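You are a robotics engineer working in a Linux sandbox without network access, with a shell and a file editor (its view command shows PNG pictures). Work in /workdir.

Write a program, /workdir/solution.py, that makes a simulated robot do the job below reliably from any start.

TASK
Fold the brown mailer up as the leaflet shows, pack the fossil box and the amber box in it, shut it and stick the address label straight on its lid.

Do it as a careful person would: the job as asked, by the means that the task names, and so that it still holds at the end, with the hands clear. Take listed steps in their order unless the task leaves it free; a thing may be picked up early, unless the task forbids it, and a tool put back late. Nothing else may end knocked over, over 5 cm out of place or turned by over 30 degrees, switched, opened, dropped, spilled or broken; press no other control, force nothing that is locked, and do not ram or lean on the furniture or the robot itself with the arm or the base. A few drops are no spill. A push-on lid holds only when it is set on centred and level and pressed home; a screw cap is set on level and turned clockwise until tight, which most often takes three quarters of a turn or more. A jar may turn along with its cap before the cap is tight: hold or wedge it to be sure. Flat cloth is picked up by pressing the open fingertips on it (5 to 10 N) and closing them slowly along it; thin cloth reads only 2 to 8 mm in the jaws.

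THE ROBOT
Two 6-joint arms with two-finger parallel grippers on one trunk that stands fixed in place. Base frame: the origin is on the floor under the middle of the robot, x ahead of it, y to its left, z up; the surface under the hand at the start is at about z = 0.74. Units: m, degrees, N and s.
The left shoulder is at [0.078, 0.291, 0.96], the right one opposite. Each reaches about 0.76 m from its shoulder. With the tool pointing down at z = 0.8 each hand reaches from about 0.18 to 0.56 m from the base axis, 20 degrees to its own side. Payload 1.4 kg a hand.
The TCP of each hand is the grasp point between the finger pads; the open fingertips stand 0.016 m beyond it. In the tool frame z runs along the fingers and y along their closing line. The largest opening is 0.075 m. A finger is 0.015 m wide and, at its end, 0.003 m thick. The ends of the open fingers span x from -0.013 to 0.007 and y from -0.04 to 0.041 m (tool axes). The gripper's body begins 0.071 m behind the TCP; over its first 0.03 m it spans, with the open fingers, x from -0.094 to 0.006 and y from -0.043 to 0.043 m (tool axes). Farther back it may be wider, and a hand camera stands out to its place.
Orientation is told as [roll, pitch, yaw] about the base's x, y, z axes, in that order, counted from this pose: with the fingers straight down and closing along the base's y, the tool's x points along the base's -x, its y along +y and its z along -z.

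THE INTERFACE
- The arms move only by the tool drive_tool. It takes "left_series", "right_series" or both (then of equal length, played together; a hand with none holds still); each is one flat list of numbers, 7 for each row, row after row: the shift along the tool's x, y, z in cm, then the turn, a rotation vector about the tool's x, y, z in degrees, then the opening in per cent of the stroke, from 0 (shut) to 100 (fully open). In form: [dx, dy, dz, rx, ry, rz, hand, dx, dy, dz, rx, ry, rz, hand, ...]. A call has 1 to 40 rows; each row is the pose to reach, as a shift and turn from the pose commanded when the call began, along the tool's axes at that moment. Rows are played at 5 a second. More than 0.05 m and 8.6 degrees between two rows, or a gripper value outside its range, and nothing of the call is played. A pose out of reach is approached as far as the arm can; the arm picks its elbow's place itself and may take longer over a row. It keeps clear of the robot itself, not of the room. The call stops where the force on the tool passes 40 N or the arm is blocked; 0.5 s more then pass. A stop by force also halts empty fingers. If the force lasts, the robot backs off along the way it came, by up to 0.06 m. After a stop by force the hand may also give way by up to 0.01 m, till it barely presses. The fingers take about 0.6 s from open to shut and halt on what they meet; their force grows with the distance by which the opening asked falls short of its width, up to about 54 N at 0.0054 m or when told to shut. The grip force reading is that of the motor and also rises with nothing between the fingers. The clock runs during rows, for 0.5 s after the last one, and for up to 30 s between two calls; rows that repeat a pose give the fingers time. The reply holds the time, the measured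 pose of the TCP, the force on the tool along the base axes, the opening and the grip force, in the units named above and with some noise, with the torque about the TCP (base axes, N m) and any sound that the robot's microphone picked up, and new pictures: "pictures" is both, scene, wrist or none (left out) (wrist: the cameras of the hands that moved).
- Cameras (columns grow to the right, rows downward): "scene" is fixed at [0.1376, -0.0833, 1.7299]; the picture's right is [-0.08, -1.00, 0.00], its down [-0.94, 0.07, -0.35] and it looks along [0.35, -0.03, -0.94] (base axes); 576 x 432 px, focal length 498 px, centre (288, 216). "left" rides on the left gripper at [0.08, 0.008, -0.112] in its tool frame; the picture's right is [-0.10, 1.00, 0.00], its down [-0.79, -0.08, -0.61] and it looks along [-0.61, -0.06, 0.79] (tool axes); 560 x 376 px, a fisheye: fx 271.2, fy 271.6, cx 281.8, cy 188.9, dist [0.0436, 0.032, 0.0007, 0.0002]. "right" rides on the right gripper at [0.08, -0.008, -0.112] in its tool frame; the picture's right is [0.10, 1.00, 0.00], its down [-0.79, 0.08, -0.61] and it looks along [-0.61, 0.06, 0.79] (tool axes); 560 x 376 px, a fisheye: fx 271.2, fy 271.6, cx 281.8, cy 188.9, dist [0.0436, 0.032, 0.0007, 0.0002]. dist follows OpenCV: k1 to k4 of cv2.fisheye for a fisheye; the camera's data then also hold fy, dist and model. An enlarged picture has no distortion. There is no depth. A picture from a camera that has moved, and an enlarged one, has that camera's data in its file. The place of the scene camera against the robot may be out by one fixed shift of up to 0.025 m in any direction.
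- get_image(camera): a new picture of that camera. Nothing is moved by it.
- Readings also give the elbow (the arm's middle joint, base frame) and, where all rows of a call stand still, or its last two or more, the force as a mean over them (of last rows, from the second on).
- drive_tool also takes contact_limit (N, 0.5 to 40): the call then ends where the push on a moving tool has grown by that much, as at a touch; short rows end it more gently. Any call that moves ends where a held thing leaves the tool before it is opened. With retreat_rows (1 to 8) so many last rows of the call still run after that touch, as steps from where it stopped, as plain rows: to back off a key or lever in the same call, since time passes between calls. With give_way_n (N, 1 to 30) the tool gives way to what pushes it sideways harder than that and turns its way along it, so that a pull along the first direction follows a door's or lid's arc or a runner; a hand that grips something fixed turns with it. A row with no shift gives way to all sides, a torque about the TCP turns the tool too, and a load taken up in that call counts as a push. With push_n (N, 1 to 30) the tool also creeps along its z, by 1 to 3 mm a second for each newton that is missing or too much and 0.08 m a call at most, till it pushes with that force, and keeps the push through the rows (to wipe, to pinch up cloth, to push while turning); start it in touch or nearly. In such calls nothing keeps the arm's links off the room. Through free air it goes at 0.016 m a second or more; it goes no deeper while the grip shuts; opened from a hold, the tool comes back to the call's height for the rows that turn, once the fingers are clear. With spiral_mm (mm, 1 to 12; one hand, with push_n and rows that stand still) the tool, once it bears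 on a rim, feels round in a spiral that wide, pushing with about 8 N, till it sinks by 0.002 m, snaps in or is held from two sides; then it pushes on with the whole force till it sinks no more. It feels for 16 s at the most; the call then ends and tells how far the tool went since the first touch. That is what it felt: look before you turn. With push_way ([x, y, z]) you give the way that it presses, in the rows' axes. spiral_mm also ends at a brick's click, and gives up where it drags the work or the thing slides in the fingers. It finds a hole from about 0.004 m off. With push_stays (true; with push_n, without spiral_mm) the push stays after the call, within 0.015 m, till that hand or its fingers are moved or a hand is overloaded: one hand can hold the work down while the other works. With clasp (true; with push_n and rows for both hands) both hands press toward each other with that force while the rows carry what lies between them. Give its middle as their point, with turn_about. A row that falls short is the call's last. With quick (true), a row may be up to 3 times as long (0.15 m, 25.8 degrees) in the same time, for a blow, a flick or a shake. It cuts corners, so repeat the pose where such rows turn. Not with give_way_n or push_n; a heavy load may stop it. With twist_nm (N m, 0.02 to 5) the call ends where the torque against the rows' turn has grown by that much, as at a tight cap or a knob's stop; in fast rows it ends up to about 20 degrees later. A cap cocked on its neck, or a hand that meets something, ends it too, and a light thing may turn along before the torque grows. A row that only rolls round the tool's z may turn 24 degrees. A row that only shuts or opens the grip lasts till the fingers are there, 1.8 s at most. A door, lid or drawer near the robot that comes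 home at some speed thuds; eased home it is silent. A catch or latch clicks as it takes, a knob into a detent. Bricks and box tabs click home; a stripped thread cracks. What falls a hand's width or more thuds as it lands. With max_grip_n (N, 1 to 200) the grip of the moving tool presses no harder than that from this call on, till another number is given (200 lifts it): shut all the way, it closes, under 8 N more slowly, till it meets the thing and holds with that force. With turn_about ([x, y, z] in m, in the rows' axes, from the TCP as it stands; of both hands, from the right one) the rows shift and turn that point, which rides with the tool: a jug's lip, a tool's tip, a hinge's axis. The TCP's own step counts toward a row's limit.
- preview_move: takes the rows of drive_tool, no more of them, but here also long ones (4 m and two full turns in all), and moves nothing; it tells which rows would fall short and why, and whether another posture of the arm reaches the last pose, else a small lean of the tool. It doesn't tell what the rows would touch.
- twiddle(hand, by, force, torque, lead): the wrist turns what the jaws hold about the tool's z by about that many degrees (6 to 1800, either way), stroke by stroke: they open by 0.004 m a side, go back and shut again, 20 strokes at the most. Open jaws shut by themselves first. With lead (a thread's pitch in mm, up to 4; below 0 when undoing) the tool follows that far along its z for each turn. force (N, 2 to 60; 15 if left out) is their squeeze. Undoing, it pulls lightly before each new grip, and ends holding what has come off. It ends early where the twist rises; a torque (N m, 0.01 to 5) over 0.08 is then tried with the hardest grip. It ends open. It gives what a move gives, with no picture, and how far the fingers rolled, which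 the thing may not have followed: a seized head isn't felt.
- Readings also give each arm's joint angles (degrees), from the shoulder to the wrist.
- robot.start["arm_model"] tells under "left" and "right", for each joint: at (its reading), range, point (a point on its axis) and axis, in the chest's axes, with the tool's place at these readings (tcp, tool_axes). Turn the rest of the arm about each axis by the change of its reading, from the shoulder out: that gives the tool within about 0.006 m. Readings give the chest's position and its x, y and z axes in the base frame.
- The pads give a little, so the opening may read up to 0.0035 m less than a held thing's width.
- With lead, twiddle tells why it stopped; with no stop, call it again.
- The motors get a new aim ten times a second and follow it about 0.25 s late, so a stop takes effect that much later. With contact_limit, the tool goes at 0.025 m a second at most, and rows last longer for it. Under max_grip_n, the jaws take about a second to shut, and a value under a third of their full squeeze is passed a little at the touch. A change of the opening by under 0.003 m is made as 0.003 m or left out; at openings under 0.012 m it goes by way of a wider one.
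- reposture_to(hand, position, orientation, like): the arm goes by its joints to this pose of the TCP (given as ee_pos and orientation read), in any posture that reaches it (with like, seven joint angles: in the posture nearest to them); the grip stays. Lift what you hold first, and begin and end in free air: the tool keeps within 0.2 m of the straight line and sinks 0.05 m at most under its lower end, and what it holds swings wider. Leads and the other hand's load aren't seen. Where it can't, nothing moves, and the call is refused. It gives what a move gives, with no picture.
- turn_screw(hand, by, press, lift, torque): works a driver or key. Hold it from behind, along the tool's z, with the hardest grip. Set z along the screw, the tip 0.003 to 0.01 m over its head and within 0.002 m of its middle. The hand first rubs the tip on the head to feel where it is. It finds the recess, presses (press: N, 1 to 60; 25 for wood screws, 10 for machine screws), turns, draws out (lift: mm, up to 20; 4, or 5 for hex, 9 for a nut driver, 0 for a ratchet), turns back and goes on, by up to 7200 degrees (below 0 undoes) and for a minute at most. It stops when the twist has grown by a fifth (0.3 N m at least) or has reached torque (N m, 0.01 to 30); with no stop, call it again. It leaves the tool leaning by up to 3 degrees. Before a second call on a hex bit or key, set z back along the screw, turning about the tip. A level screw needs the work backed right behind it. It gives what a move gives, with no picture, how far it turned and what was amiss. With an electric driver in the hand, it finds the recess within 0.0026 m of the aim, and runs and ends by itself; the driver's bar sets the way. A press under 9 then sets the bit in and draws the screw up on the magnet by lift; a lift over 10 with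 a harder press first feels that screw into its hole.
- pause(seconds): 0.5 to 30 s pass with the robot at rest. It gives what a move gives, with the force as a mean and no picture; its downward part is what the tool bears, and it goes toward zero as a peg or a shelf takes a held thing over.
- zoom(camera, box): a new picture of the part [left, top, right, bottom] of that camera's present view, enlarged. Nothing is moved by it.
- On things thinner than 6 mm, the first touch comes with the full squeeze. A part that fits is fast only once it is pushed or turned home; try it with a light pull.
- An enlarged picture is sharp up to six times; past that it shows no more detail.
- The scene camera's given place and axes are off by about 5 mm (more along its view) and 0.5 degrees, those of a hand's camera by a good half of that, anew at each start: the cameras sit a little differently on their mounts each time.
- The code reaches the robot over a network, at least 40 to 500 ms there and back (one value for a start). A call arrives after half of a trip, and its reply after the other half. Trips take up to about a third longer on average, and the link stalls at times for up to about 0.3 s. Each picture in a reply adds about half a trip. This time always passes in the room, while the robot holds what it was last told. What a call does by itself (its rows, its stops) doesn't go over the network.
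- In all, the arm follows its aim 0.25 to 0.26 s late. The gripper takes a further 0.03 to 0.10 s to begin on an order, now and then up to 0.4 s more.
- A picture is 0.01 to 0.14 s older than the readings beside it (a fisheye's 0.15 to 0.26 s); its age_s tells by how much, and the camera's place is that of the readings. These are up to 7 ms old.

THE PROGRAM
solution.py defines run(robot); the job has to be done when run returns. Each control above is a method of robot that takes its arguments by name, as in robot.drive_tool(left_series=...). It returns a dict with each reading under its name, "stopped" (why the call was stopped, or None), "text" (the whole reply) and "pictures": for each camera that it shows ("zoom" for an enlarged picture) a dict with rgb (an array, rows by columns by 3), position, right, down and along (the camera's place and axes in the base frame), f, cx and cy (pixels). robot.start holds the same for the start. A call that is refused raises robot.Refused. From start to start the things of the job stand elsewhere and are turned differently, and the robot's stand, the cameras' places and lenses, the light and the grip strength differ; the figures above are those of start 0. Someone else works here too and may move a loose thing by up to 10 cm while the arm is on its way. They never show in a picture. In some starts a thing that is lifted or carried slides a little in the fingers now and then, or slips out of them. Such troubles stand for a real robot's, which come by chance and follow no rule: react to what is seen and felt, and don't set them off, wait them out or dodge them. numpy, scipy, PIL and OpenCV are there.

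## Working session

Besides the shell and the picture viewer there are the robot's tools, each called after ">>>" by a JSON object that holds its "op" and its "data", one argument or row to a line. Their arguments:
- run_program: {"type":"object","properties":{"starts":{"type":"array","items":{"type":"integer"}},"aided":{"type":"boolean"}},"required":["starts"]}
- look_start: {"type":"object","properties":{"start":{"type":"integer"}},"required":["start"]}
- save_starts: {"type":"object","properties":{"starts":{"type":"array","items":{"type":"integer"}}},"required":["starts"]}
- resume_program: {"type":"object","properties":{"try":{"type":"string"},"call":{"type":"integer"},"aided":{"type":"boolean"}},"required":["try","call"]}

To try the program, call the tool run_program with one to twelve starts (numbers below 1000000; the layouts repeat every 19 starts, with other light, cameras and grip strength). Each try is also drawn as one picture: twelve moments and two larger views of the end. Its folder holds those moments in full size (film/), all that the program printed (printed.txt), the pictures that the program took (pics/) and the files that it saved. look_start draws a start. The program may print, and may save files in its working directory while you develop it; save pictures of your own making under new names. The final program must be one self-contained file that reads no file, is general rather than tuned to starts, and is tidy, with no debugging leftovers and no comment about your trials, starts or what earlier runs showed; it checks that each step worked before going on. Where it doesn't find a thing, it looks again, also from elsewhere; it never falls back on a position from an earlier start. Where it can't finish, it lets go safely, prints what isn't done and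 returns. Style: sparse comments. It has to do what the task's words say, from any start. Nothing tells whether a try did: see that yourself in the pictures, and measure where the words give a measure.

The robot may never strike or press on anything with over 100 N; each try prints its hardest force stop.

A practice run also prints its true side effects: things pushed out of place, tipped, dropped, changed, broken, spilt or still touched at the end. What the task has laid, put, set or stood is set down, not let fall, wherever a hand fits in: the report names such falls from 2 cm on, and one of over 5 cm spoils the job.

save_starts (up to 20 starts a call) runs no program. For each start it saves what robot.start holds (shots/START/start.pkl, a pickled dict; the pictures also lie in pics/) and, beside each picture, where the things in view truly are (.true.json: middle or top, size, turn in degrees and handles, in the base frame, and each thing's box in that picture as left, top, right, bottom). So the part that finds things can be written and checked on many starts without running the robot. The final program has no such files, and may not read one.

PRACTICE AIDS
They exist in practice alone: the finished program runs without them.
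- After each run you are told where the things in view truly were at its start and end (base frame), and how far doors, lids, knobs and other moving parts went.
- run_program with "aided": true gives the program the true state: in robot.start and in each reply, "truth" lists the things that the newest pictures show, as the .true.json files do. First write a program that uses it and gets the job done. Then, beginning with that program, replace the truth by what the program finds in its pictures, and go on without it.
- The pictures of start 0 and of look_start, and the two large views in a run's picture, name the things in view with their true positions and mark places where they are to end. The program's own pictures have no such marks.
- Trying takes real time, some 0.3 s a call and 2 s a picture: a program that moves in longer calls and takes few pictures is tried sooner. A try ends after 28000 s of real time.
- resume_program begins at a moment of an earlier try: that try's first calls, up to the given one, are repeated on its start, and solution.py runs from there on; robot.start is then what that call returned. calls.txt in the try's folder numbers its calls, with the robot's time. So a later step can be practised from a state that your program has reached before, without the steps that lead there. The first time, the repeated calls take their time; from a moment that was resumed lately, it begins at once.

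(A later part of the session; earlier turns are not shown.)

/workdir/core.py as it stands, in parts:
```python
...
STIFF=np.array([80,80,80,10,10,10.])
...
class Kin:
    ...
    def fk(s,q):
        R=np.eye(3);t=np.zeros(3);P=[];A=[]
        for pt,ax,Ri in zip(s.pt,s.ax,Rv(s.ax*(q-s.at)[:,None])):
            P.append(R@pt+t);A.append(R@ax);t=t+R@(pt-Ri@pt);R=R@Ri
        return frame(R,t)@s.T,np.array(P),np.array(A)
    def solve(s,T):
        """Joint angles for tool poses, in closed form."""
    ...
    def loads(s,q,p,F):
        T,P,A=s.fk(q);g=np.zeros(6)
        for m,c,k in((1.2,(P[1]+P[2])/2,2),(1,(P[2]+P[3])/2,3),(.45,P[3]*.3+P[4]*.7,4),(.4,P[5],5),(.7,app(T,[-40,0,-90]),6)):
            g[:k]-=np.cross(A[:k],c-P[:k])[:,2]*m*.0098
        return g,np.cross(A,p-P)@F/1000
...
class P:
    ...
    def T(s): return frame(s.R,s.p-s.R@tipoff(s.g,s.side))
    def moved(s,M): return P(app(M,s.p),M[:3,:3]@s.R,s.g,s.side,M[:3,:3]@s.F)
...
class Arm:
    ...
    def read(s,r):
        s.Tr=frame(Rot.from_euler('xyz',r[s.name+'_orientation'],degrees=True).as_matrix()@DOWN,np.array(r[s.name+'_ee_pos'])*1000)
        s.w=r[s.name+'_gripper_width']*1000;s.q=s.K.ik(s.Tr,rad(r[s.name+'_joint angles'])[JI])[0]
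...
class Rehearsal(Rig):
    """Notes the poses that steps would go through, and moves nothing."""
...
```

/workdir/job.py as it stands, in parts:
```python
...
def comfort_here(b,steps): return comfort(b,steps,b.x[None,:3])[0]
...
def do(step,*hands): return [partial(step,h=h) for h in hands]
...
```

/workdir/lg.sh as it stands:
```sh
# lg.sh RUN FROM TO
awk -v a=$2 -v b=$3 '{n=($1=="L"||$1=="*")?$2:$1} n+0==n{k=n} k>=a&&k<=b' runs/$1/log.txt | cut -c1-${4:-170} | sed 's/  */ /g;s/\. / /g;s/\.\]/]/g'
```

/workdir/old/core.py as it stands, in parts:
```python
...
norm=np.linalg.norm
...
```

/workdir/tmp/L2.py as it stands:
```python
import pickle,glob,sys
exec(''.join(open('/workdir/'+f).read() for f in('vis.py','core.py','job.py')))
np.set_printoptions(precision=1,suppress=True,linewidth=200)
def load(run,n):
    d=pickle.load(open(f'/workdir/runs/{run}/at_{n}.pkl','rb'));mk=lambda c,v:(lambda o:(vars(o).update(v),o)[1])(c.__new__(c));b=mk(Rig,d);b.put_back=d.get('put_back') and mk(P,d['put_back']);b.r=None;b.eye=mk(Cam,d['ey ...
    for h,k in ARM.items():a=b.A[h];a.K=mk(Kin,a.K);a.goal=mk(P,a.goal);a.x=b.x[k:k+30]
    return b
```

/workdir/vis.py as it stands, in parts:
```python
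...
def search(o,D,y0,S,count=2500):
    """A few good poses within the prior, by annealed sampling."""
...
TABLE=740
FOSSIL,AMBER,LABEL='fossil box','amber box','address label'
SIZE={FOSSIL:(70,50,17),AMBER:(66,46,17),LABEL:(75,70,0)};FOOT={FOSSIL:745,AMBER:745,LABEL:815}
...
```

```bash
cd /workdir; cat mont.py; ls runs/089_start22/pics | tail -8 | tr '\n' ' '; python3 - <<'E'
import cv2,glob,numpy as np
fs=['runs/089_start22/film/10_610s.png','runs/089_start22/film/11_700s.png']+sorted(glob.glob('runs/089_start22/pics/*.png'))[-3:-1]
ims=[cv2.imread(f) for f in fs];print([i.shape for i in ims])
ims=[cv2.resize(i,(600,450)) for i in ims]
cv2.imwrite('tmp/a.png',np.vstack([np.hstack(ims[:2]),np.hstack(ims[2:])]))
E
```

```text
import sys,cv2,numpy as np,glob
# mont.py out ncols scale files...
out,nc,sc=sys.argv[1],int(sys.argv[2]),float(sys.argv[3])
fs=sys.argv[4:]
ims=[]
for f in fs:
    im=cv2.imread(f)
    im=cv2.resize(im,None,fx=sc,fy=sc,interpolation=cv2.INTER_AREA if sc<1 else cv2.INTER_CUBIC)
    cv2.putText(im,f.split('/')[-1][:-4],(3,14),0,.5,(0,255,255),1)
    ims.append(im)
H=max(i.shape[0] for i in ims);W=max(i.shape[1] for i in ims)
nr=-(-len(ims)//nc)
o=np.zeros((H*nr,W*nc,3),np.uint8)
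for k,im in enumerate(ims): o[k//nc*H:k//nc*H+im.shape[0],k%nc*W:k%nc*W+im.shape[1]]=im
cv2.imwrite(out,o)
239_zoom.json 239_zoom.png 284_zoom.json 284_zoom.png 294_zoom.json 294_zoom.png 295_scene.json 295_scene.png [(400, 640, 3), (400, 640, 3), (432, 576, 3), (432, 576, 3)]
```

View /workdir/tmp/a.png

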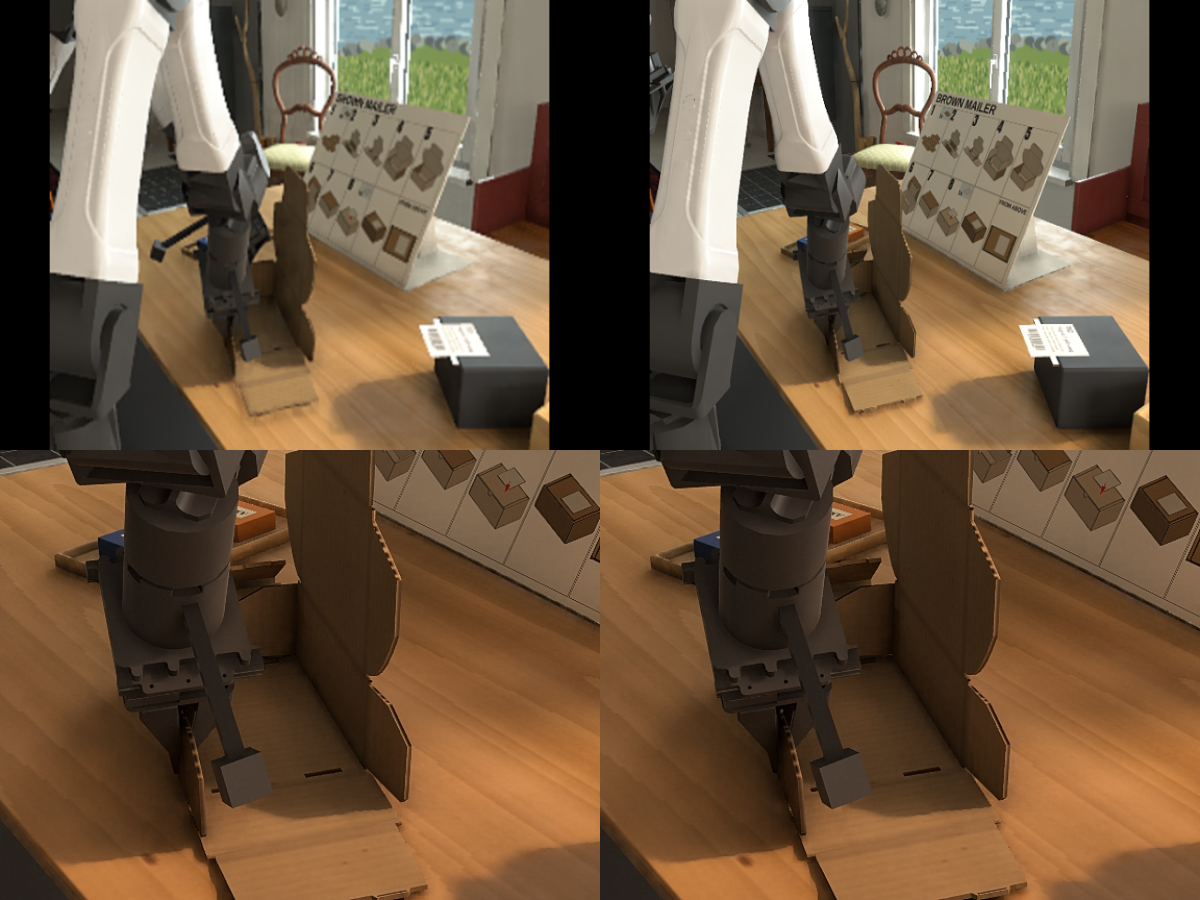

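```bash
cd /workdir; for s in 20 21 24 25 26 27 28 29 30 36; do echo == $s; grep -E "lock_side<close_side [lr]|TEXT.*click" runs/089_start$s/log.txt | sed 's/  */ /g;s/\. / /g;s/lock_side<close_side//' | awk '{printf "%s%s", $0, (/84\]/||/84\.\]/)?"\n":" |"}' | sed -E 's/\[ ?-?[0-9]+ -?82 ([0-9]+)\.?\]/z\1/g;s/F \[[^]]*\]//g;s/err//g;s/  */ /g;s/TEXT ..heard: //' | cut -c1-260; done; grep -h "Mailer\|swap\|wall top\|inner wall" runs/089_start22/printed.txt | head
```

```text
== 20
 256 r z14 [0.3 0.4 2.8] w 9.0 | 257 r z14 [ 1.3 -1.2 2.2] w 9.0 | click, click'] | 258 r z12 [ 3.2 0.9 -4.4] w 9.3 | 259 r z7 [3.4 0 0.8] w 8.6 | 260 r z12 [-2.4 -1.8 -3 ] w 25.9 | 261 r z84 [1.3 1.7 1.6] w 25.9
 343 l z14 [ 3.1 -3.6 2 ] w 9.0 | 344 l z14 [ 4 -3 2.1] w 9.0 | click, click'] | 345 l z12 [ 5.9 -5.4 -3.4] w 9.3 | 346 l z7 [ 5.8 -4.6 1.2] w 8.6 | 347 l z12 [ 1.2 0.1 -0.3] w 26.2 | 348 l z84 [ 0.8 -0.7 0.7] w 26.2
== 21
 289 r z14 [0.6 0.8 3.7] w 9.1 | 290 r z14 [ 1.1 -0.7 3.3] w 9.1 | click, click'] | 291 r z12 [ 2.1 1.3 -4 ] w 9.1 | 292 r z7 [2.7 0.7 1.2] w 8.4 | 293 r z12 [-1 -2.8 -2.6] w 26.9 | 294 r z84 [-1.1 -0.3 -0.5] w 26.9
 372 l z14 [-4.1 -3.7 -4.3] w 8.8 | 373 l z14 [-4.7 -3.4 -4.2] w 9.1 | click, click'] | 374 l z12 [-1.2 -5.2 -2.5] w 9.1 | 375 l z7 [-1.4 -4.8 1.9] w 8.8 | 376 l z12 [-2.4 -0.8 -0.5] w 26.2 | 377 l z84 [-0.5 -0 0.1] w 26.2
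== 24
 207 r z14 [ 2.3 -0.1 8.1] w 9.1 | 208 r z14 [ 3.2 -0.7 8.3] w 9.1 | click, click'] | 209 r z12 [ 4.2 1.9 -5.9] w 9.1 | 210 r z7 [ 4.9 2.2 -0.8] w 8.6 | 211 r z12 [-0.3 -2.3 -1.3] w 26.4 | 212 r z84 [-2.1 -0.8 -1.1] w 26.4
 291 l z14 [ 4.9 -2.7 10.2] w 9.1 | 292 l z14 [ 5.8 -2.1 10.1] w 9.1 | click, click'] | 293 l z12 [10.4 -4.2 -3.1] w 9.1 | 294 l z7 [10.3 -3.6 1.5] w 8.4 | 295 l z12 [0.7 1.4 0.1] w 25.9 | 296 l z84 [-3.3 0.6 -4 ] w 25.9
== 25
 261 r z14 [3.2 1.9 6.7] w 9.0 | 262 r z14 [4.2 0.8 6.1] w 9.0 | click, click'] | 263 r z12 [ 5.4 1.5 -5.3] w 9.2 | 264 r z7 [6.8 1.5 0.2] w 8.4 | 265 r z12 [ 0.6 -2.1 -0.7] w 26.8 | 266 r z84 [-2.3 -0.8 -2.4] w 26.8
 332 l z14 [ 1.5 -1.1 6.9] w 8.8 | 333 l z14 [1.7 0.3 7.1] w 9.0 | click, click'] | 334 l z12 [ 6.8 -0.6 -4.7] w 9.0 | 335 l z7 [ 6.8 -0.8 0 ] w 8.4 | 336 l z12 [-0 0.8 -0.6] w 26.6 | 337 l z84 [-2.8 -0.8 -2 ] w 26.6
== 26
 371 r z14 [0.6 1.4 1.6] w 9.0 | 372 r z14 [1.8 0.3 0.7] w 9.0 | click, click'] | 373 r z12 [ 3.3 1.3 -5 ] w 9.0 | 374 r z7 [ 4.8 1.2 -0.1] w 8.4 | 375 r z12 [ 0.9 -1.6 -0.5] w 26.5 | 376 r z84 [-0.7 -0.3 -0.4] w 26.5
 445 l z14 [ 0.3 -1.6 3.9] w 9.0 | 446 l z14 [ 1.3 -0.2 3.7] w 9.0 | click, click'] | 447 l z12 [ 5.9 -1.1 -2.6] w 9.0 | 448 l z7 [ 5.9 -0.2 1.8] w 8.4 | 449 l z12 [-0.4 1.3 -0.6] w 25.8 | 450 l z84 [-0.4 0.8 0.1] w 25.8
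== 27
 221 l z14 [-3.7 -0.7 -3 ] w 9.2 | 222 l z14 [-3.9 -0.7 -3.4] w 8.9 | 223 l z12 [-1.5 -1.4 -4.4] w 9.2 | 224 l z7 [-1 -1 0.2] w 8.4 | 225 l z12 [-1.8 -0.2 -0.6] w 25.9 | 226 l z14 [-2.7 -0 -1.7] w 8.9 | 227 l z14 [-2.2 -0.7 -1.5] w 8.9 | click, click'] | 228 l
 301 r z14 [0.9 5.4 0.6] w 8.9 | 302 r z14 [0.6 5.1 0.7] w 8.9 | click, click'] | 303 r z12 [ 0.5 7.4 -4.4] w 9.2 | 304 r z7 [1.9 7.3 1.3] w 8.6 | 305 r z12 [ 0.2 1 -0.3] w 26.7 | 306 r z84 [-0.4 -0.8 -1.4] w 26.7
== 28
 274 r z14 [3.7 0.3 6.9] w 9.0 | 275 r z14 [ 4.4 -0.8 6.7] w 9.0 | click, click'] | 276 r z12 [ 5.5 0.2 -3.9] w 9.0 | 277 r z7 [ 6.6 -0 1.5] w 8.6 | 278 r z12 [-1 -4 -2.3] w 26.1 | 279 r z84 [-2.8 -2.1 -4.7] w 26.1
 351 l z14 [ 0.3 -4.2 3.6] w 9.0 | 352 l z14 [ 1.1 -3.6 3.2] w 9.0 | click, click'] | 353 l z12 [ 5 -6.7 -2.9] w 9.4 | 354 l z7 [ 4.7 -6.7 1.7] w 8.6 | 355 l z12 [-0.2 -0.8 0.1] w 26.5 | 356 l z84 [ 1.6 -0.9 1 ] w 26.5
== 29
 273 r z14 [3.9 2 2.6] w 9.0 | 274 r z14 [4.4 1.2 2.2] w 9.0 | click, click'] | 275 r z12 [ 7.6 1.9 -1.6] w 9.4 | 276 r z7 [8.2 0.8 2.4] w 8.6 | 277 r z12 [-1.2 -2 -2.2] w 26.6 | 278 r z84 [-3.2 -2 -4.4] w 26.6
 346 l z14 [ 1.4 -2.3 2.1] w 9.0 | 347 l z14 [ 1.9 -0.8 1.6] w 9.0 | click, click'] | 348 l z12 [ 5.6 -2 -3.2] w 9.4 | 349 l z7 [ 5.5 -1.1 1.4] w 8.6 | 350 l z12 [ 0 1.6 -1 ] w 26.6 | 351 l z84 [-0.1 1.1 -0.3] w 26.6
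== 30
 226 l z14 [ 0.5 -2 2.7] w 8.9 | 227 l z14 [ 0.8 -0.6 1.2] w 9.1 | click, click'] | 228 l z12 [ 3.6 -1.9 -2.1] w 9.1 | 229 l z7 [ 3.9 -0.9 2.4] w 8.4 | 230 l z12 [ 2.2 -0.9 2.6] w 26.4 | 231 l z84 [0.5 0.1 1 ] w 26.4
 314 r z14 [-0.4 3.7 1.9] w 8.9 | 315 r z14 [0.1 3.4 1.7] w 9.1 | click, click'] | 316 r z12 [ 2.9 6.2 -1.3] w 9.1 | 317 r z7 [3.2 5.2 3.2] w 8.4 | 318 r z12 [-1.3 1 -0.6] w 26.9 | 319 r z84 [-1.6 -1 -1.9] w 26.9
== 36
 237 l z14 [ 0.6 -1.6 4.1] w 9.0 | 238 l z14 [ 1.6 -0.1 4.1] w 9.0 | click, click'] | 239 l z12 [ 4.9 -1.2 -4.6] w 9.0 | 240 l z7 [ 4.8 -0.9 -0.1] w 8.4 | 241 l z12 [0.8 0.8 0.1] w 26.7 | 242 l z84 [0.8 0.6 0.3] w 26.7
 316 r z14 [1.3 5.7 5.8] w 9.0 | 317 r z14 [1.5 5.5 5.5] w 9.0 | click, click'] | 318 r z12 [ 5.7 7.8 -1.2] w 9.0 | 319 r z7 [6.2 6.8 3.4] w 8.4 | 320 r z12 [-2.2 -0.7 -1.7] w 26.0 | 321 r z84 [-1.1 -2.2 -2.7] w 26.0
```

```bash
cd /workdir; bash lg.sh 089_start23 314 350 230; echo; bash lg.sh 089_start23 172 215 150; grep -A12 -n "^326 \|^324 " runs/089_start23/calls.txt | head -5
```

```text
 314 lift_side<close_side r [ -5 -211 103] err [1.1 0.8 1 ] F [-0.1 -0.1 -0.1] w 24.1
 L 315 right 126/0.63 [436 71 -7] err [-13.5 -5.4 -0.4] tip [1.6 1.6 0.8] back=88(84) earBL=-7(-8) earFR=81 earBR=88 outerR=45(44) topR=19(21)
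 L 316 scene 183/0.68 [436 70 -7] err [-13.3 -5.5 -0.4] back=88(84) earBL=-7(-8) earFR=81 earBR=87 outerR=45(44) topR=19(21)
 317 roll_side<close_side r [ -5 -152 56] err [-2.4 -0.2 -0.7] F [ 0.6 0.6 -0.6] w 44.0
 318 roll_side<close_side r [ -5 -58 68] err [0 0.3 0.2] F [-0.1 1.9 -2.3] w 44.0
 TEXT ['stopped in row 8 (right hand): the held thing left the tool; the commanded pose is now the measured one']
 321 play<roll_side l [-57 57 3] err [ 7 -4.1 8.7] F [ 0.3 -0.4 -24.1] w 2.2
 323 roll_side<close_side r [ -5 -87 35] err [ 1.8 -0.1 5 ] F [ 0.6 5.3 -5.3] w 21.0
 TEXT ['stopped in row 10 (left hand): the force on the tool passed its limit at 40 N (the readings are from after the stop); the commanded pose is now the measured one']
 326 play<turn_down l [-57 57 3] err [ 9.4 -4.6 9.2] F [ 0 -0.2 -23.9] w 2.2
* TROUBLE 327 rolling the right side wall : stopped in row 10 (left hand): the force on the tool passed its limit at 40 N (the readings are from after the stop); the commanded pose is now the measured one ['<lambda>', 'close_side'
 328 withdraw<recover r [ -8 -77 11] err [-0.5 -0 -0.1] F [ 0.1 -0 -0.1] w 27.7
 L 330 scene 175/0.71 [437 67 -8] err [-12.7 -5.7 -1.2] back=87(84) earBL=-7(-8) earFR=81(85) earBR=87(87) outerR=53 topR=63 innerR=33
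 332 roll_side<close_side r [ -5 -111 74] err [-0.8 -1.6 -1.7] F [ 0.2 0.5 -0.2] w 42.6
 333 roll_side<close_side r [ -5 -58 66] err [11.4 29.4 43 ] F [-4.2 -7.1 3.4] w 42.6
 334 roll_side<close_side r [ -5 -87 35] err [-0.4 33.7 8.2] F [-0.6 -1.2 0 ] w 21.0
* TROUBLE 334 rolling the right side wall : the inner wall does not turn in ['<lambda>', 'close_side']
 335 withdraw<recover r [ -5 -87 35] err [1.8 6.6 3.2] F [-0 -0.7 -0.3] w 24.1
 L 337 scene 171/0.61 [439 66 -8] err [-11.5 -6.6 -1 ] front=90(87) back=87(84) earBL=-7(-8) earFR=81(78) earBR=88(87) outerR=46 topR=49 innerR=15
 339 roll_side<close_side r [ -5 -134 70] err [ 0.2 0.2 -0.2] F [-0.2 -0.5 0.4] w 43.1
 340 roll_side<close_side r [ -5 -58 67] err [ 8 21.1 31.8] F [-1.6 -2.9 -2 ] w 42.6
 341 roll_side<close_side r [ -5 -87 35] err [ 5.9 34.6 14.5] F [-1.1 -0.7 -1.4] w 21.8
* TROUBLE 341 rolling the right side wall : the inner wall does not turn in ['<lambda>', 'close_side']
 342 withdraw<recover r [ -5 -87 35] err [7.1 7.2 8.6] F [-0.2 -0.2 -1.7] w 24.9
 L 344 scene 199/0.64 [439 65 -8] err [-11.4 -7.7 -1.4] front=90(87) back=87(85) earBL=-7(-8) earFR=81(85) earBR=88(80) outerR=37 topR=64 innerR=31
* END 344 Unfinished('rolling the right side wall') [('fold_side', 799), ('work', 638), ('attempt', 978), ('attempt', 587)]
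* truth front=87 earBL=-8 back=85 earFR=85 earBR=80

 172 under<raise_front l [-123 56 44] err [0.1 0.3 0.1] F [ 0.2 -0.2 -0.3] w 29.7
 L 173 left 133/0.67 [449 62 1] err [-9.3 -6.1 -1.5] tip [-0.8 1.4 -0.5] front=15(15) back=81(78) earBL=-8 earBR=-7(-8)
 174 under<raise_front l [-123 56 22] err [-0.8 0.7 -0.5] F [ 0.2 -0.1 -0.2] w 29.7
 175 under<raise_front l [-123 56 7] err [0.8 0.5 0.5] F [ 0.2 -0.3 -0.7] w 29.7
 176 under<raise_front l [-106 56 7] err [-0.6 -1 0.5] F [ 2.1 -0.1 0.3] w 29.7
 177 under<raise_front l [-58 56 42] err [ 8.1 -3.1 3.4] F [4.6 0.4 0.1] w 30.0
 178 raise_front<loud l [-54 58 9] err [19.2 -4.8 34.3] F [ 8.4 -6.5 -20 ] w 7.3
 179 raise_front<loud l [-54 58 9] err [ 7.8 -4.6 34.9] F [ 4.3 -7.7 -22.8] w 3.1
 180 raise_front<loud r [ -3 -190 113] err [-2.7 -2.1 -4.1] F [0.1 0 1.1] w 42.6
 TEXT ['stopped in row 9 (left hand): the force on the tool passed its limit at 45 N (the readings are from after the stop); the commanded pose is n
* TROUBLE 184 raising the front wall : stopped in row 9 (left hand): the force on the tool passed its limit at 45 N (the readings are from after the s
 185 withdraw<recover l [-44 49 46] err [-0.5 0.2 -0.7] F [-0 0.1 0.3] w 25.5
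 187 withdraw<recover r [-255 -619 212] err [-1 -0.7 0.3] F [ 0.3 0.1 -0.2] w 39.5
 L 189 scene 212/0.65 [487 59 -4] err [-3.5 -6.5 -0.8] front=15 back=81 lid=-3 earBL=-8 earBR=-7
 190 press_down<raise_front r [ -3 -50 43] err [-0.9 -2 -0 ] F [ 0.2 0.5 -0.4] w 42.6
 L 191 right 138/0.54 [485 58 -4] err [-6.1 -8.2 -0.7] tip [ 5.1 0.5 -0.9] front=15(53) back=80(78) earBL=-8(-8) earBR=-7(-8)
 192 press_down<raise_front r [ -3 -50 20] err [ 1.7 -0.8 2.8] F [ 0.1 0.6 -1 ] w 42.6
 193 press_down<raise_front r [ -3 -50 5] err [ 0.8 -0.8 2 ] F [ 0.2 0.6 -0.9] w 42.6
 194 press_down<raise_front r [ -3 -50 3] err [-0.3 1.6 2.7] F [ -2.1 0.1 -16.8] w 42.6
 195 under<raise_front l [-123 56 86] err [ 0.7 -1.1 0.8] F [ 0 0.2 -0.1] w 29.1
 L 196 left 82/0.49 [485 58 -4] err [-6.5 -7.6 -0.8] tip [ 0.5 -1 -0.1] front=15(53) back=80(78) earBL=-8 earBR=-7(-8)
 197 under<raise_front l [-123 56 44] err [ 1.1 -1.8 1.2] F [ 0 0.3 -0.2] w 29.1
 L 198 left 95/0.49 [484 59 -4] err [-6.9 -7.4 -0.8] tip [1.9 0.7 0.6] front=15(53) back=80(78) earBL=-8 earBR=-7(-8)
 199 under<raise_front l [-123 56 22] err [-14.3 0.2 -4.5] F [ 3.2 -0.4 -3 ] w 29.1
 200 under<raise_front l [-123 56 7] err [-18.2 0.1 -2.3] F [ 6.2 -2 -9.3] w 28.8
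 201 under<raise_front l [-106 56 7] err [-35.6 -0.2 -3.2] F [ 11.4 -3 -13.7] w 28.8
 202 under<raise_front l [-58 56 42] err [46.9 -0.6 13.8] F [-0.7 1 2 ] w 29.1
 203 raise_front<loud l [-54 58 9] err [57.3 2.3 12.4] F [-4.4 2.3 4 ] w 7.0
 204 raise_front<loud l [-54 58 9] err [20.6 3.9 1.1] F [-3 -0 -0.7] w 0.0
* TROUBLE 204 raising the front wall : the fingers hold 0.0 mm ['<lambda>', 'raise_front']
 205 withdraw<recover l [-54 58 9] err [16.3 -2.2 5.3] F [-1.9 0.5 0.3] w 25.8
 L 207 scene 75/0.33 [500 53 -10] err [-8.8 -8.6 2.8] front=15(27) back=81(78) earBL=-7(-8) earBR=-7(-8)
 plan raise_front {'h': 1} [500.2 53.4 -10.2] 26 [450 40 0] [-22.1 36 ] 0.3
 209 slide<settle l [-20 120 50] err [15.6 -0.3 3.6] F [-2.3 0.3 1.2] w 0.0
 209 slide<settle r [ -20 -120 50] err [-1.9 -1.6 -1 ] F [0.2 0.2 0.1] w 0.0
 L 210 left 117/0.54 [504 52 -10] err [-4.4 -9.8 2.7] tip [-5.6 1.7 1.4] front=15 back=81 earBL=-7(-8) earBR=-7(-8)
 L 211 right 132/0.61 [503 53 -11] err [-5.4 -9.5 2.5] tip [10.3 0.4 -0.8] front=15 back=81 earBL=-7(-8) earBR=-6(-8)
 212 slide<settle l [-20 120 14] err [16.4 0.9 5.1] F [-2.2 0.1 0.8] w 0.0
 212 slide<settle r [ -20 -120 14] err [ 1 -0.2 2.6] F [ 0.1 0.2 -1 ] w 0.0
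 213 slide<settle l [-20 120 2] err [3.2 1.8 4.6] F [ 0.3 -0.5 -7.7] w 0.0
 213 slide<settle r [ -20 -120 2] err [-3.1 -2.6 0.3] F [ 0.4 0.4 -6.5] w 0.0
 214 slide<settle l [-88 95 2] err [6.2 0.9 4.3] F [-3.2 -1.6 -7.5] w 0.0
 214 slide<settle r [ -50 -147 2] err [-4.5 -1.3 1.7] F [-1.7 -1.9 -7.3] w 0.0
 L 215 left 143/0.53 [458 41 -6] err [-8.3 -9.3 -0.6] tip [-12.6 -4.6 0.5] front=15(28) back=81 earBL=-7(-8) earBR=-6(-8)
324:324 837.4 s drive_tool
325-325 838.3 s reposture_to
326:326 841.0 s drive_tool
327-327 841.8 s reposture_to
328-328 843.7 s drive_tool
```

```bash
cd /workdir; for s in 20 21 22 24 25 26 27 28 29 30 36; do echo -n "$s: "; grep -E "under<raise_front [lr] \[ ?-58|raise_front<loud [lr] \[-54|TROUBLE.*front wall" runs/089_start$s/log.txt | sed -E 's/  */ /g;s/\. / /g;s/(under<raise_front|raise_front<loud)//;s/\[-5[48] -?5[68] +([0-9]+)\.?\]/z\1/;s/err //' | cut -c1-70 | tr '\n' '|'; echo; done; bash lg.sh 089_start26 262 275 170
```

```text
20:  171  l z42 [ 5.3 -1.5 4.2] F [ 5 0 -1.] w 30.7| 172  l z9 [9 0.7 5.8] F [ 5 -0.5 -5 ] w 7.0| 173  l z9 [7 0.6 2.1] F [-0.7 -0.1 -3.3] w 3.5| 176  l z3 [8.5 0.2 3.7] F [ -0.7 -0.1 -20.9] w 2.9|
21:  182  l z42 [ 8.3 -1.8 3.6] F [ 4.5 0.3 -0.3] w 30.8| 187  l z9 [ 8.5 -0 -0.8] F [ 4.1 0.5 -1.4] w 5.9| 188  l z9 [ 5.8 -0.4 0.1] F [-0.8 0.4 -2.2] w 2.1| 191  l z3 [ 5.8 -0.1 5.2] F [ -0.1 -0.4 -22.1] w 2.1|
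22:  132  r z42 [7.3 3 3.1] F [ 4.7 -0.3 0.1] w 29.4| 137  r z9 [17.6 1.1 3.5] F [ 3 -0.5 -1.3] w 5.8| 138  r z9 [17.1 2.5 2.7] F [-2.7 -1.3 -0.2] w 2.2| 141  r z3 [12.5 3.7 8 ] F [ -0.7 0.8 -23 ] w 1.9|
24:  134  l z42 [ 3.7 -0.7 5.6] F [ 5.4 -0.4 -1.6] w 30.5| 135  l z9 [12.1 -2.1 25.3] F [ 6.8 -2.3 -12.4] w 7.4| 136  l z9 [ 8.1 -2.1 14.2] F [ 0.5 -1.1 -8.1] w 2.6| 139  l z3 [ 8.5 -2.7 17.8] F [ 0.9 -1.3 -26.8] w 2.2|
25:  166  l z42 [9.8 0.4 2.5] F [ 4.5 -0.1 -0.2] w 29.2| 171  l z9 [11.4 2.3 2.3] F [ 4.3 -0.4 -3.1] w 6.4| 172  l z9 [10.7 2.3 1.1] F [-1.3 -0.2 -2.5] w 3.6| 175  l z3 [11.7 2.5 2.7] F [ -1.1 -0.6 -20.3] w 2.8|
26:  262  l z42 [ 4.7 -2.9 5.6] F [ 5.2 0.2 -1.4] w 30.4|* TROUBLE 268 raising the front wall : stopped in row 9 (right hand): | 287  l z42 [43.9 3.6 10.7] F [-0.3 0.3 1.3] w 30.0| 288  l z9 [51.8 7.6 3.5] F [-3.5 1 3.8] w 6.5| 289  l z9 [23.9 4.6 -1.1] F [-3.7 0.2 0.2] w 0.0|* TROUBLE 289 raising the front wall : the fingers hold 0.0 mm ['<lamb| 300  l z42 [9.2 1.1 8.3] F [ 4.7 -0.5 -2 ] w 30.0| 301  l z9 [ 8.2 -0.8 11.7] F [ 5.3 -0.4 -6.4] w 6.1| 302  l z9 [6.6 1.6 3.9] F [-0.6 -0.3 -4 ] w 2.1| 305  l z3 [ 7.4 2.7 10.4] F [ 0 -0.9 -23.4] w 2.1|
27:  144  r z42 [3.3 3.4 2.3] F [ 5.2 -0.6 0.2] w 29.4| 145  r z9 [5.7 2.6 7.7] F [ 5.8 1 -6.5] w 7.3| 146  r z9 [4.4 4.2 4.9] F [-0.1 -0.2 -4.4] w 2.2| 149  r z3 [3 5.6 9.7] F [ 0.8 0.6 -24.6] w 2.2|
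28:  185  l z42 [ 4.9 -0.2 1.1] F [4.9 0.1 0.3] w 30.4| 190  l z9 [10.6 1.9 1.1] F [ 4.2 -0.1 -2.4] w 6.2| 191  l z9 [10.6 0.8 1.2] F [-1.3 0.2 -2.2] w 2.3| 194  l z3 [12 -0 4.3] F [ -1 -0.2 -21 ] w 2.0|
29:  192  l z42 [ 4.4 -3.1 4.6] F [ 5.1 0.3 -1.3] w 30.2| 193  l z9 [7.7 1.1 3.5] F [ 4.9 -0.4 -4.2] w 6.1| 194  l z9 [ 5.6 2.3 -0.4] F [-0.7 -0.2 -2.4] w 2.5| 197  l z3 [6.3 3.7 5.2] F [ -0 -1.2 -22.8] w 2.2|
30:  145  r z42 [4 2.1 5.4] F [ 5.3 0.1 -1.7] w 30.5| 146  r z9 [ 6.4 -0.4 3.4] F [ 5.1 0.3 -4.1] w 6.7| 147  r z9 [ 5.8 -0.5 3.5] F [-0.3 0.4 -4.2] w 3.1| 150  r z3 [ 6.6 -0.7 4 ] F [ -0.3 0.4 -21.5] w 2.9|
36:  150  r z42 [2.7 5.3 4 ] F [ 5.4 -0.7 -0.1] w 29.8| 155  r z9 [4.2 6.8 4.8] F [ 5.2 -1 -3.1] w 5.6| 156  r z9 [2.1 4.5 0.4] F [-0.5 -1.7 -1.1] w 2.2| 159  r z3 [2 4.7 6 ] F [ 0.4 0.4 -22.4] w 2.2|
 262 under<raise_front l [-58 56 42] err [ 4.7 -2.9 5.6] F [ 5.2 0.2 -1.4] w 30.4
 TEXT ['stopped in row 6 (left hand): the held thing left the tool; the commanded pose is now the measured one']
 TEXT ['stopped in row 9 (right hand): the arm was blocked; the commanded pose is now the measured one']
* TROUBLE 268 raising the front wall : stopped in row 9 (right hand): the arm was blocked; the commanded pose is now the measured one ['<lambda>', 'raise_front', 'move', 
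 269 withdraw<recover l [-48 55 19] err [-2.7 -0.2 -1.2] F [0.2 0.1 0.3] w 23.5
 271 withdraw<recover r [ 1 -47 10] err [-0.4 1.6 0.9] F [ 0.1 -0.3 0 ] w 43.0
 L 274 scene 227/0.65 [466 35 -24] err [-2.8 0.2 -0 ] front=15 back=80 earBL=-7 earBR=-10
 275 press_down<raise_front r [ -3 -50 43] err [0.8 1.7 1.9] F [-0 -0 -0.3] w 43.0
```

```bash
cd /workdir; cat > tmp/strain.py <<'E'
exec(open('/workdir/tmp/L2.py').read())
import re
def strain(b,h,w):
    a=b.A[h];w=w.moved(b.M);q=a.K.solve(w.T());t=a.K.loads(q,w.p,w.F)[1];return norm(a.K.fk(q+t/STIFF)[0][:3,3]-w.T()[:3,3])
for s in (20,22,23,26,28):
    run=f'089_start{s}';log=open(f'runs/{run}/log.txt').read();st=dict((int(a),int(c)) for a,c in re.findall(r'STAGE (\d) call (\d+)',log));out=[]
    ats=sorted(int(re.search(r'at_(\d+)',f)[1]) for f in glob.glob(f'runs/{run}/at_*.pkl'))
    for stage,steps in((1,(crease_back,crease_front)),(2,(raise_back,press_back)),(3,(raise_front,)),(4,(take_front,lock_side))):
        n=[a for a in ats if a<st[stage+1 if stage<4 else 4]+(stage==4)][-1];b=load(run,n)
        for step in steps:
            h=max(HAND,key=lambda h:comfort_here(b,do(step,h)));t=Rehearsal(b);t.holding={};t.poses={1:[],-1:[]};step(t,h)
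            out.append(f"{step.__name__} "+'/'.join(f'{max(strain(b,k,w) for w in t.poses[k]):.0f}' for k in(h,-h) if t.poses[k]))
    print(s,out)
E
python3 tmp/strain.py; grep -h "blocked\|passed its limit" runs/08[5-9]*/log.txt | grep TEXT | cut -c1-110
```

```text
20 ['crease_back 12/47', 'crease_front 8/33', 'raise_back 16/59', 'press_back 89/59', 'raise_front 61/142', 'take_front 48', 'lock_side 99']
22 ['crease_back 12/37', 'crease_front 8/26', 'raise_back 14/58', 'press_back 81/58', 'raise_front 78/120', 'take_front 72', 'lock_side 88']
23 ['crease_back 11/27', 'crease_front 7/16', 'raise_back 17/35', 'press_back 81/35', 'raise_front 77/146', 'take_front 63', 'lock_side 101']
26 ['crease_back 13/38', 'crease_front 8/21', 'raise_back 16/31', 'press_back 76/31', 'raise_front 69/145', 'take_front 53', 'lock_side 121']
28 ['crease_back 12/49', 'crease_front 8/34', 'raise_back 16/56', 'press_back 95/56', 'raise_front 56/150', 'take_front 44', 'lock_side 86']
   TEXT ['stopped in row 5 (right hand): the arm was blocked (hand on something outside); the commanded pose i
   TEXT ['stopped in row 5 (right hand): the arm was blocked (hand on something outside); the commanded pose i
   TEXT ['stopped in row 3 (right hand): the arm was blocked (hand on something outside); the commanded pose i
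   TEXT ['stopped in row 5 (right hand): the arm was blocked (hand on something outside); the commanded pose i
   TEXT ['stopped in row 3 (right hand): the arm was blocked (hand on something outside); the commanded pose i
   TEXT ['stopped in row 3 (right hand): the arm was blocked (hand on something outside); the commanded pose i
   TEXT ['stopped in row 3 (right hand): the arm was blocked (hand on something outside); the commanded pose i
   TEXT ['stopped in row 3 (right hand): the arm was blocked (hand on something outside); the commanded pose i
   TEXT ['stopped in row 3 (right hand): the arm was blocked (hand on something outside); the commanded pose i
   TEXT ['stopped in row 3 (left hand): the arm was blocked (hand on something outside); the commanded pose is
   TEXT ['stopped in row 3 (left hand): the arm was blocked (hand on something outside); the commanded pose is
   TEXT ['stopped in row 3 (left hand): the arm was blocked (hand on something outside); the commanded pose is
   TEXT ['stopped in row 3 (left hand): the arm was blocked (hand on something outside); the commanded pose is
   TEXT ['stopped in row 4 (left hand): the force on the tool passed its limit at 43 N (the readings are from 
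   TEXT ['stopped in row 2 (left hand): the force on the tool passed its limit at 40 N (the readings are from 
   TEXT ['stopped in row 9 (left hand): the force on the tool passed its limit at 45 N (the readings are from 
   TEXT ['stopped in row 10 (left hand): the force on the tool passed its limit at 40 N (the readings are from
   TEXT ['stopped in row 9 (right hand): the arm was blocked; the commanded pose is now the measured one']
```

```bash
cd /workdir; for s in 20 21 24 25 26 27 28 29 30 36; do echo "== $s"; awk '/STAGE 6/{f=1} f' runs/089_start$s/log.txt | grep -E "fossil|TEXT|TROUBLE|put_box.* (9|14)\.?\]|plan" | sed -E 's/  */ /g;s/\. / /g;s/<step//;s/fossil box//' | cut -c1-100 | tr '\n' '|' | cut -c1-760; echo; done
```

```text
== 20
 L 356 scene 123/0.97  [419 355 -72.] err [ -14.3 4.1 -269 ] | L 358 left 72/0.97  [419 355 -72.] err [ -14.2 4 -269 ] tip [-0.1 0.4 0.3] | L 360 left 80/1.00  [419 355 -72.] err [ -14.2 3.6 -269 ] tip [ 0 -0.6 0.1] | 367 put_box l [ -3 -28 14.] err [-0.9 0.1 1.4] F [ 0.5 -0.2 -0.9] w 49.0| 368 put_box l [ -3 -28 9.] err [-0.7 -0.6 4.5] F [ 1.1 -0.5 -4.3] w 49.0| 369 put_box l [ -3 -28 9.] err [-1.5 0.4 2.1] F [ 0.9 -0.4 -2.4] w 54.7| L 373 scene 97/0.77  [423 -6 -3.] err [ -8.6 6.9 -269 ] |* 373 packing the  ok [424 19 1.] |

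== 21
 L 385 scene 77/0.69  [441 336 81.] err [ 0 -2.9 89.3] | L 387 left 73/0.99  [442 339 81.] err [ 1.1 -0.5 89.3] tip [-0.7 -1.9 -1.1] | L 389 left 80/1.00  [442 339 81.] err [ 1.2 -0.1 89.2] tip [-0 0.1 0.6] | 396 put_box l [ -3 -28 14.] err [-2.6 1 -1.4] F [ 0.3 -0.1 0 ] w 49.0| 397 put_box l [ -3 -28 9.] err [-3.1 1.1 0.2] F [ 1 -0.3 -3.2] w 49.0| 398 put_box l [ -3 -28 9.] err [-2.9 1.7 -0.4] F [ 0.7 -0.3 -1.8] w 54.9| L 402 scene 82/0.73  [379 -2 -14.] err [ 1.3 -1.6 -270 ] |* 402 packing the  ok [383 22 -11.] |

== 24
 L 304 scene 76/1.00  [498 295 -80.] err [ -4.7 -10.6 -90.8] | L 306 left 76/1.00  [499 296 -80.] err [ -4.2 -10.4 -90.9] tip [ 0.7 -0.6 1.5] | L 308 left 81/1.00  [499 295 -80.] err [ -3.7 -10.7 -90.9] tip [ 0.3 -0.5 0.5] | 315 put_box l [ -3 -28 14.] err [ 0 -0.5 3.5] F [ 0.7 -0.3 -1.4] w 49.2| 316 put_box l [ -3 -28 9.] err [-1.9 0.1 2.6] F [ 1 -0.3 -3.5] w 49.2| 317 put_box l [ -3 -28 9.] err [-1.5 0.5 2 ] F [ 0.8 -0.3 -2.2] w 54.7| L 321 scene 55/0.70  [446 -47 -8.] err [ -8.5 -6.2 -90.8] |* 321 packing the  ok [450 -22 -7.] |

== 25
 L 345 scene 135/0.96  [301 375 85.] err [ -7.3 -0.8 -89.6] | L 347 left 76/0.96  [301 378 85.] err [ -7.2 1.8 -89.7] tip [-0.6 -1.5 -0.9] | L 349 left 85/1.00  [301 379 85.] err [ -7.4 2.5 -89.7] tip [-0.1 -0.2 0 ] | 356 put_box l [ -3 -28 14.] err [0.1 1.7 2.7] F [ 0.9 -0.5 -1.9] w 49.0| 357 put_box l [ -3 -28 9.] err [-2.8 3.4 1.1] F [ 1.3 -0.7 -4 ] w 49.0| 358 put_box l [ -3 -28 9.] err [-2.9 3.5 0.9] F [ 1.2 -0.7 -2.8] w 54.8| L 362 scene FAILED 22/0.17  [450 70 -5.] err [ -6 2 -85.] | L 364 scene FAILED 24/0.18  [450 70 -5.] err [ -6 2 -85.] | L 366 scene FAILED 20/0.15  [450 70 -5.] err [ -6 2 -85.] |* 366 packing the  ok [455 95 -10.] |

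== 26
 L 458 scene 162/0.94  [442 313 -13.] err [ 3 -5.4 -270.5] | L 460 left 52/0.67  [442 313 -13.] err [ 3 -4.6 -270.5] tip [ 0.8 -1.2 0.6] | L 462 left 52/0.63  [442 313 -12.] err [ 3.3 -4.5 -270.5] tip [ 0.3 -0.2 0.4] | 469 put_box l [ -3 -28 14.] err [-1.2 1.3 -1.9] F [-0.1 -0 0.5] w 48.9| 470 put_box l [ -3 -28 9.] err [-2.3 1.4 0.7] F [ 0.8 -0.4 -3 ] w 49.1| 471 put_box l [ -3 -28 9.] err [-2.4 1.4 0.4] F [ 0.7 -0.3 -1.9] w 55.4| L 475 scene 50/0.43  [379 -65 -13.] err [ -2.8 -2.5 -270.6] |* 475 packing the  ok [383 -39 -12.] |

== 27
 plan put_box {'Y': -28} [408.9 102.8 -0.7] 27 [414 100 -12.] [17.7 36 ] 0.2| L 320 scene 100/0.89  [474 329 23.] err [ 0.6 -8.9 -91.5] | L 322 left 73/0.99  [475 331 23.] err [ 1.8 -7.4 -91.5] tip [ 0.9 -0.6 0.6] | L 324 left 78/1.00  [476 331 23.] err [ 2.9 -7.2 -91.5] tip [0.3 0.4 0.2] | 331 put_box l [ -3 -28 14.] err [-2.9 -1.8 -2 ] F [0.1 0.5 0.7] w 48.9| 332 put_box l [ -3 -28 9.] err [-3.7 -1.2 0.2] F [ 1.3 0.1 -3.7] w 48.9| 333 put_box l [ -3 -28 9.] err [-4.2 -0.6 -0.8] F [ 1.1 0.1 -2.1] w 54.8| L 337 scene 52/0.46  [395 77 -14.] err [ -5.1 -3.6 -91.3] |* 337 packing the  ok [406 102 -14.] |

== 28
 plan put_box {'Y': -28} [432.1 122.3 7.2] 26 [438 120 -6.] [14 36.] 0.1| L 370 scene 129/0.98  [581 344 13.] err [-23.6 18.3 92.3] | L 372 left 76/1.00  [583 345 13.] err [-22.2 19.4 92.3] tip [ 1 -2.2 0.7] | L 374 left 83/1.00  [584 346 13.] err [-21.3 19.6 92.3] tip [0.5 0.1 0.3] | 381 put_box l [ -3 -28 14.] err [-1.5 -0.2 1.7] F [ 1.1 -0.2 -1.7] w 49.1| 382 put_box l [ -3 -28 9.] err [-3.1 -0.2 1.7] F [ 1.5 -0.2 -4.3] w 49.1| 383 put_box l [ -3 -28 9.] err [-2.3 -0.6 2.1] F [ 1.4 -0.2 -3.3] w 55.0|* 388 packing the  ok [440 117 -4.] |

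== 29
 L 359 scene 89/0.96  [453 391 -78.] err [ -2.2 7.9 -89.3] | L 361 left 59/0.80  [453 389 -78.] err [ -2.5 6.3 -89.3] tip [0.5 1.5 0 ] | L 363 left 78/1.00  [453 389 -78.] err [ -2.2 5.8 -89.3] tip [-0.3 -0.8 0 ] | 370 put_box l [ -3 -28 14.] err [-1.8 -0.4 0.4] F [ 0.5 -0 -0.5] w 49.0| 371 put_box l [ -3 -28 9.] err [-3.5 0.7 0.2] F [ 0.9 -0.2 -2.9] w 49.0| 372 put_box l [ -3 -28 9.] err [-3.8 2.1 -0.2] F [ 0.9 -0.4 -2 ] w 55.1| L 376 scene 48/0.36  [449 54 7.] err [ -0.1 25 -88.2] | L 378 scene 56/0.42  [452 34 6.] err [ 2.8 4.6 -88.8] |* 378 packing the  ok [450 65 7.] |

== 30
 plan put_box {'Y': -28} [414.4 23.4 0.5] 26 [414 20 -12.] [19 36.] 0.2| L 333 scene 75/0.60  [494 291 10.] err [ 3.9 -1.7 -90.2] | L 335 left 49/0.64  [494 292 10.] err [ 3.8 -0.6 -90.2] tip [ 1.4 -1.2 1 ] | L 337 left 49/0.59  [494 293 10.] err [ 4.2 -0.5 -90.2] tip [0.3 0.4 0.7] | 344 put_box l [ -3 -28 14.] err [-1.7 0.9 0.2] F [ 0.5 -0.2 -0.7] w 49.0| 345 put_box l [ -3 -28 9.] err [-2.8 1.1 0.9] F [ 1.1 -0.3 -3.5] w 49.0| 346 put_box l [ -3 -28 9.] err [-2.2 1.3 1 ] F [ 1 -0.4 -2.4] w 55.0| L 350 scene 59/0.46  [402 -4 -16.] err [ 2.2 1.3 -90.6] |* 350 packing the  ok [411 21 -15.] |

== 36
 plan put_box {'Y': -28} [393.6 125.8 7 ] 26 [414 120 -12.] [-15.3 36 ] 0.2| L 335 scene 57/0.48  [374 336 -84.] err [ -3 -1.7 -269.8] | L 337 left 71/0.92  [374 337 -84.] err [ -2.9 -0.8 -269.9] tip [-0.1 -0.2 0.5] | L 339 left 84/1.00  [374 337 -84.] err [ -2.7 -1.1 -270 ] tip [ 0.2 -1 0.3] | 346 put_box l [ -3 -28 14.] err [-1.6 -0.3 0.4] F [ 0.7 0 -1.1] w 49.3| 347 put_box l [ -3 -28 9.] err [-5.2 0.8 0.3] F [ 1.9 -0.2 -4.8] w 49.3| 348 put_box l [ -3 -28 9.] err [-4.8 0.9 -0.9] F [ 1.2 -0.2 -2.4] w 55.2| L 352 scene 53/0.46  [392 98 -16.] err [ -0.9 4.1 -269.9] |* 352 packing the  ok [406 119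 -16.] |
```

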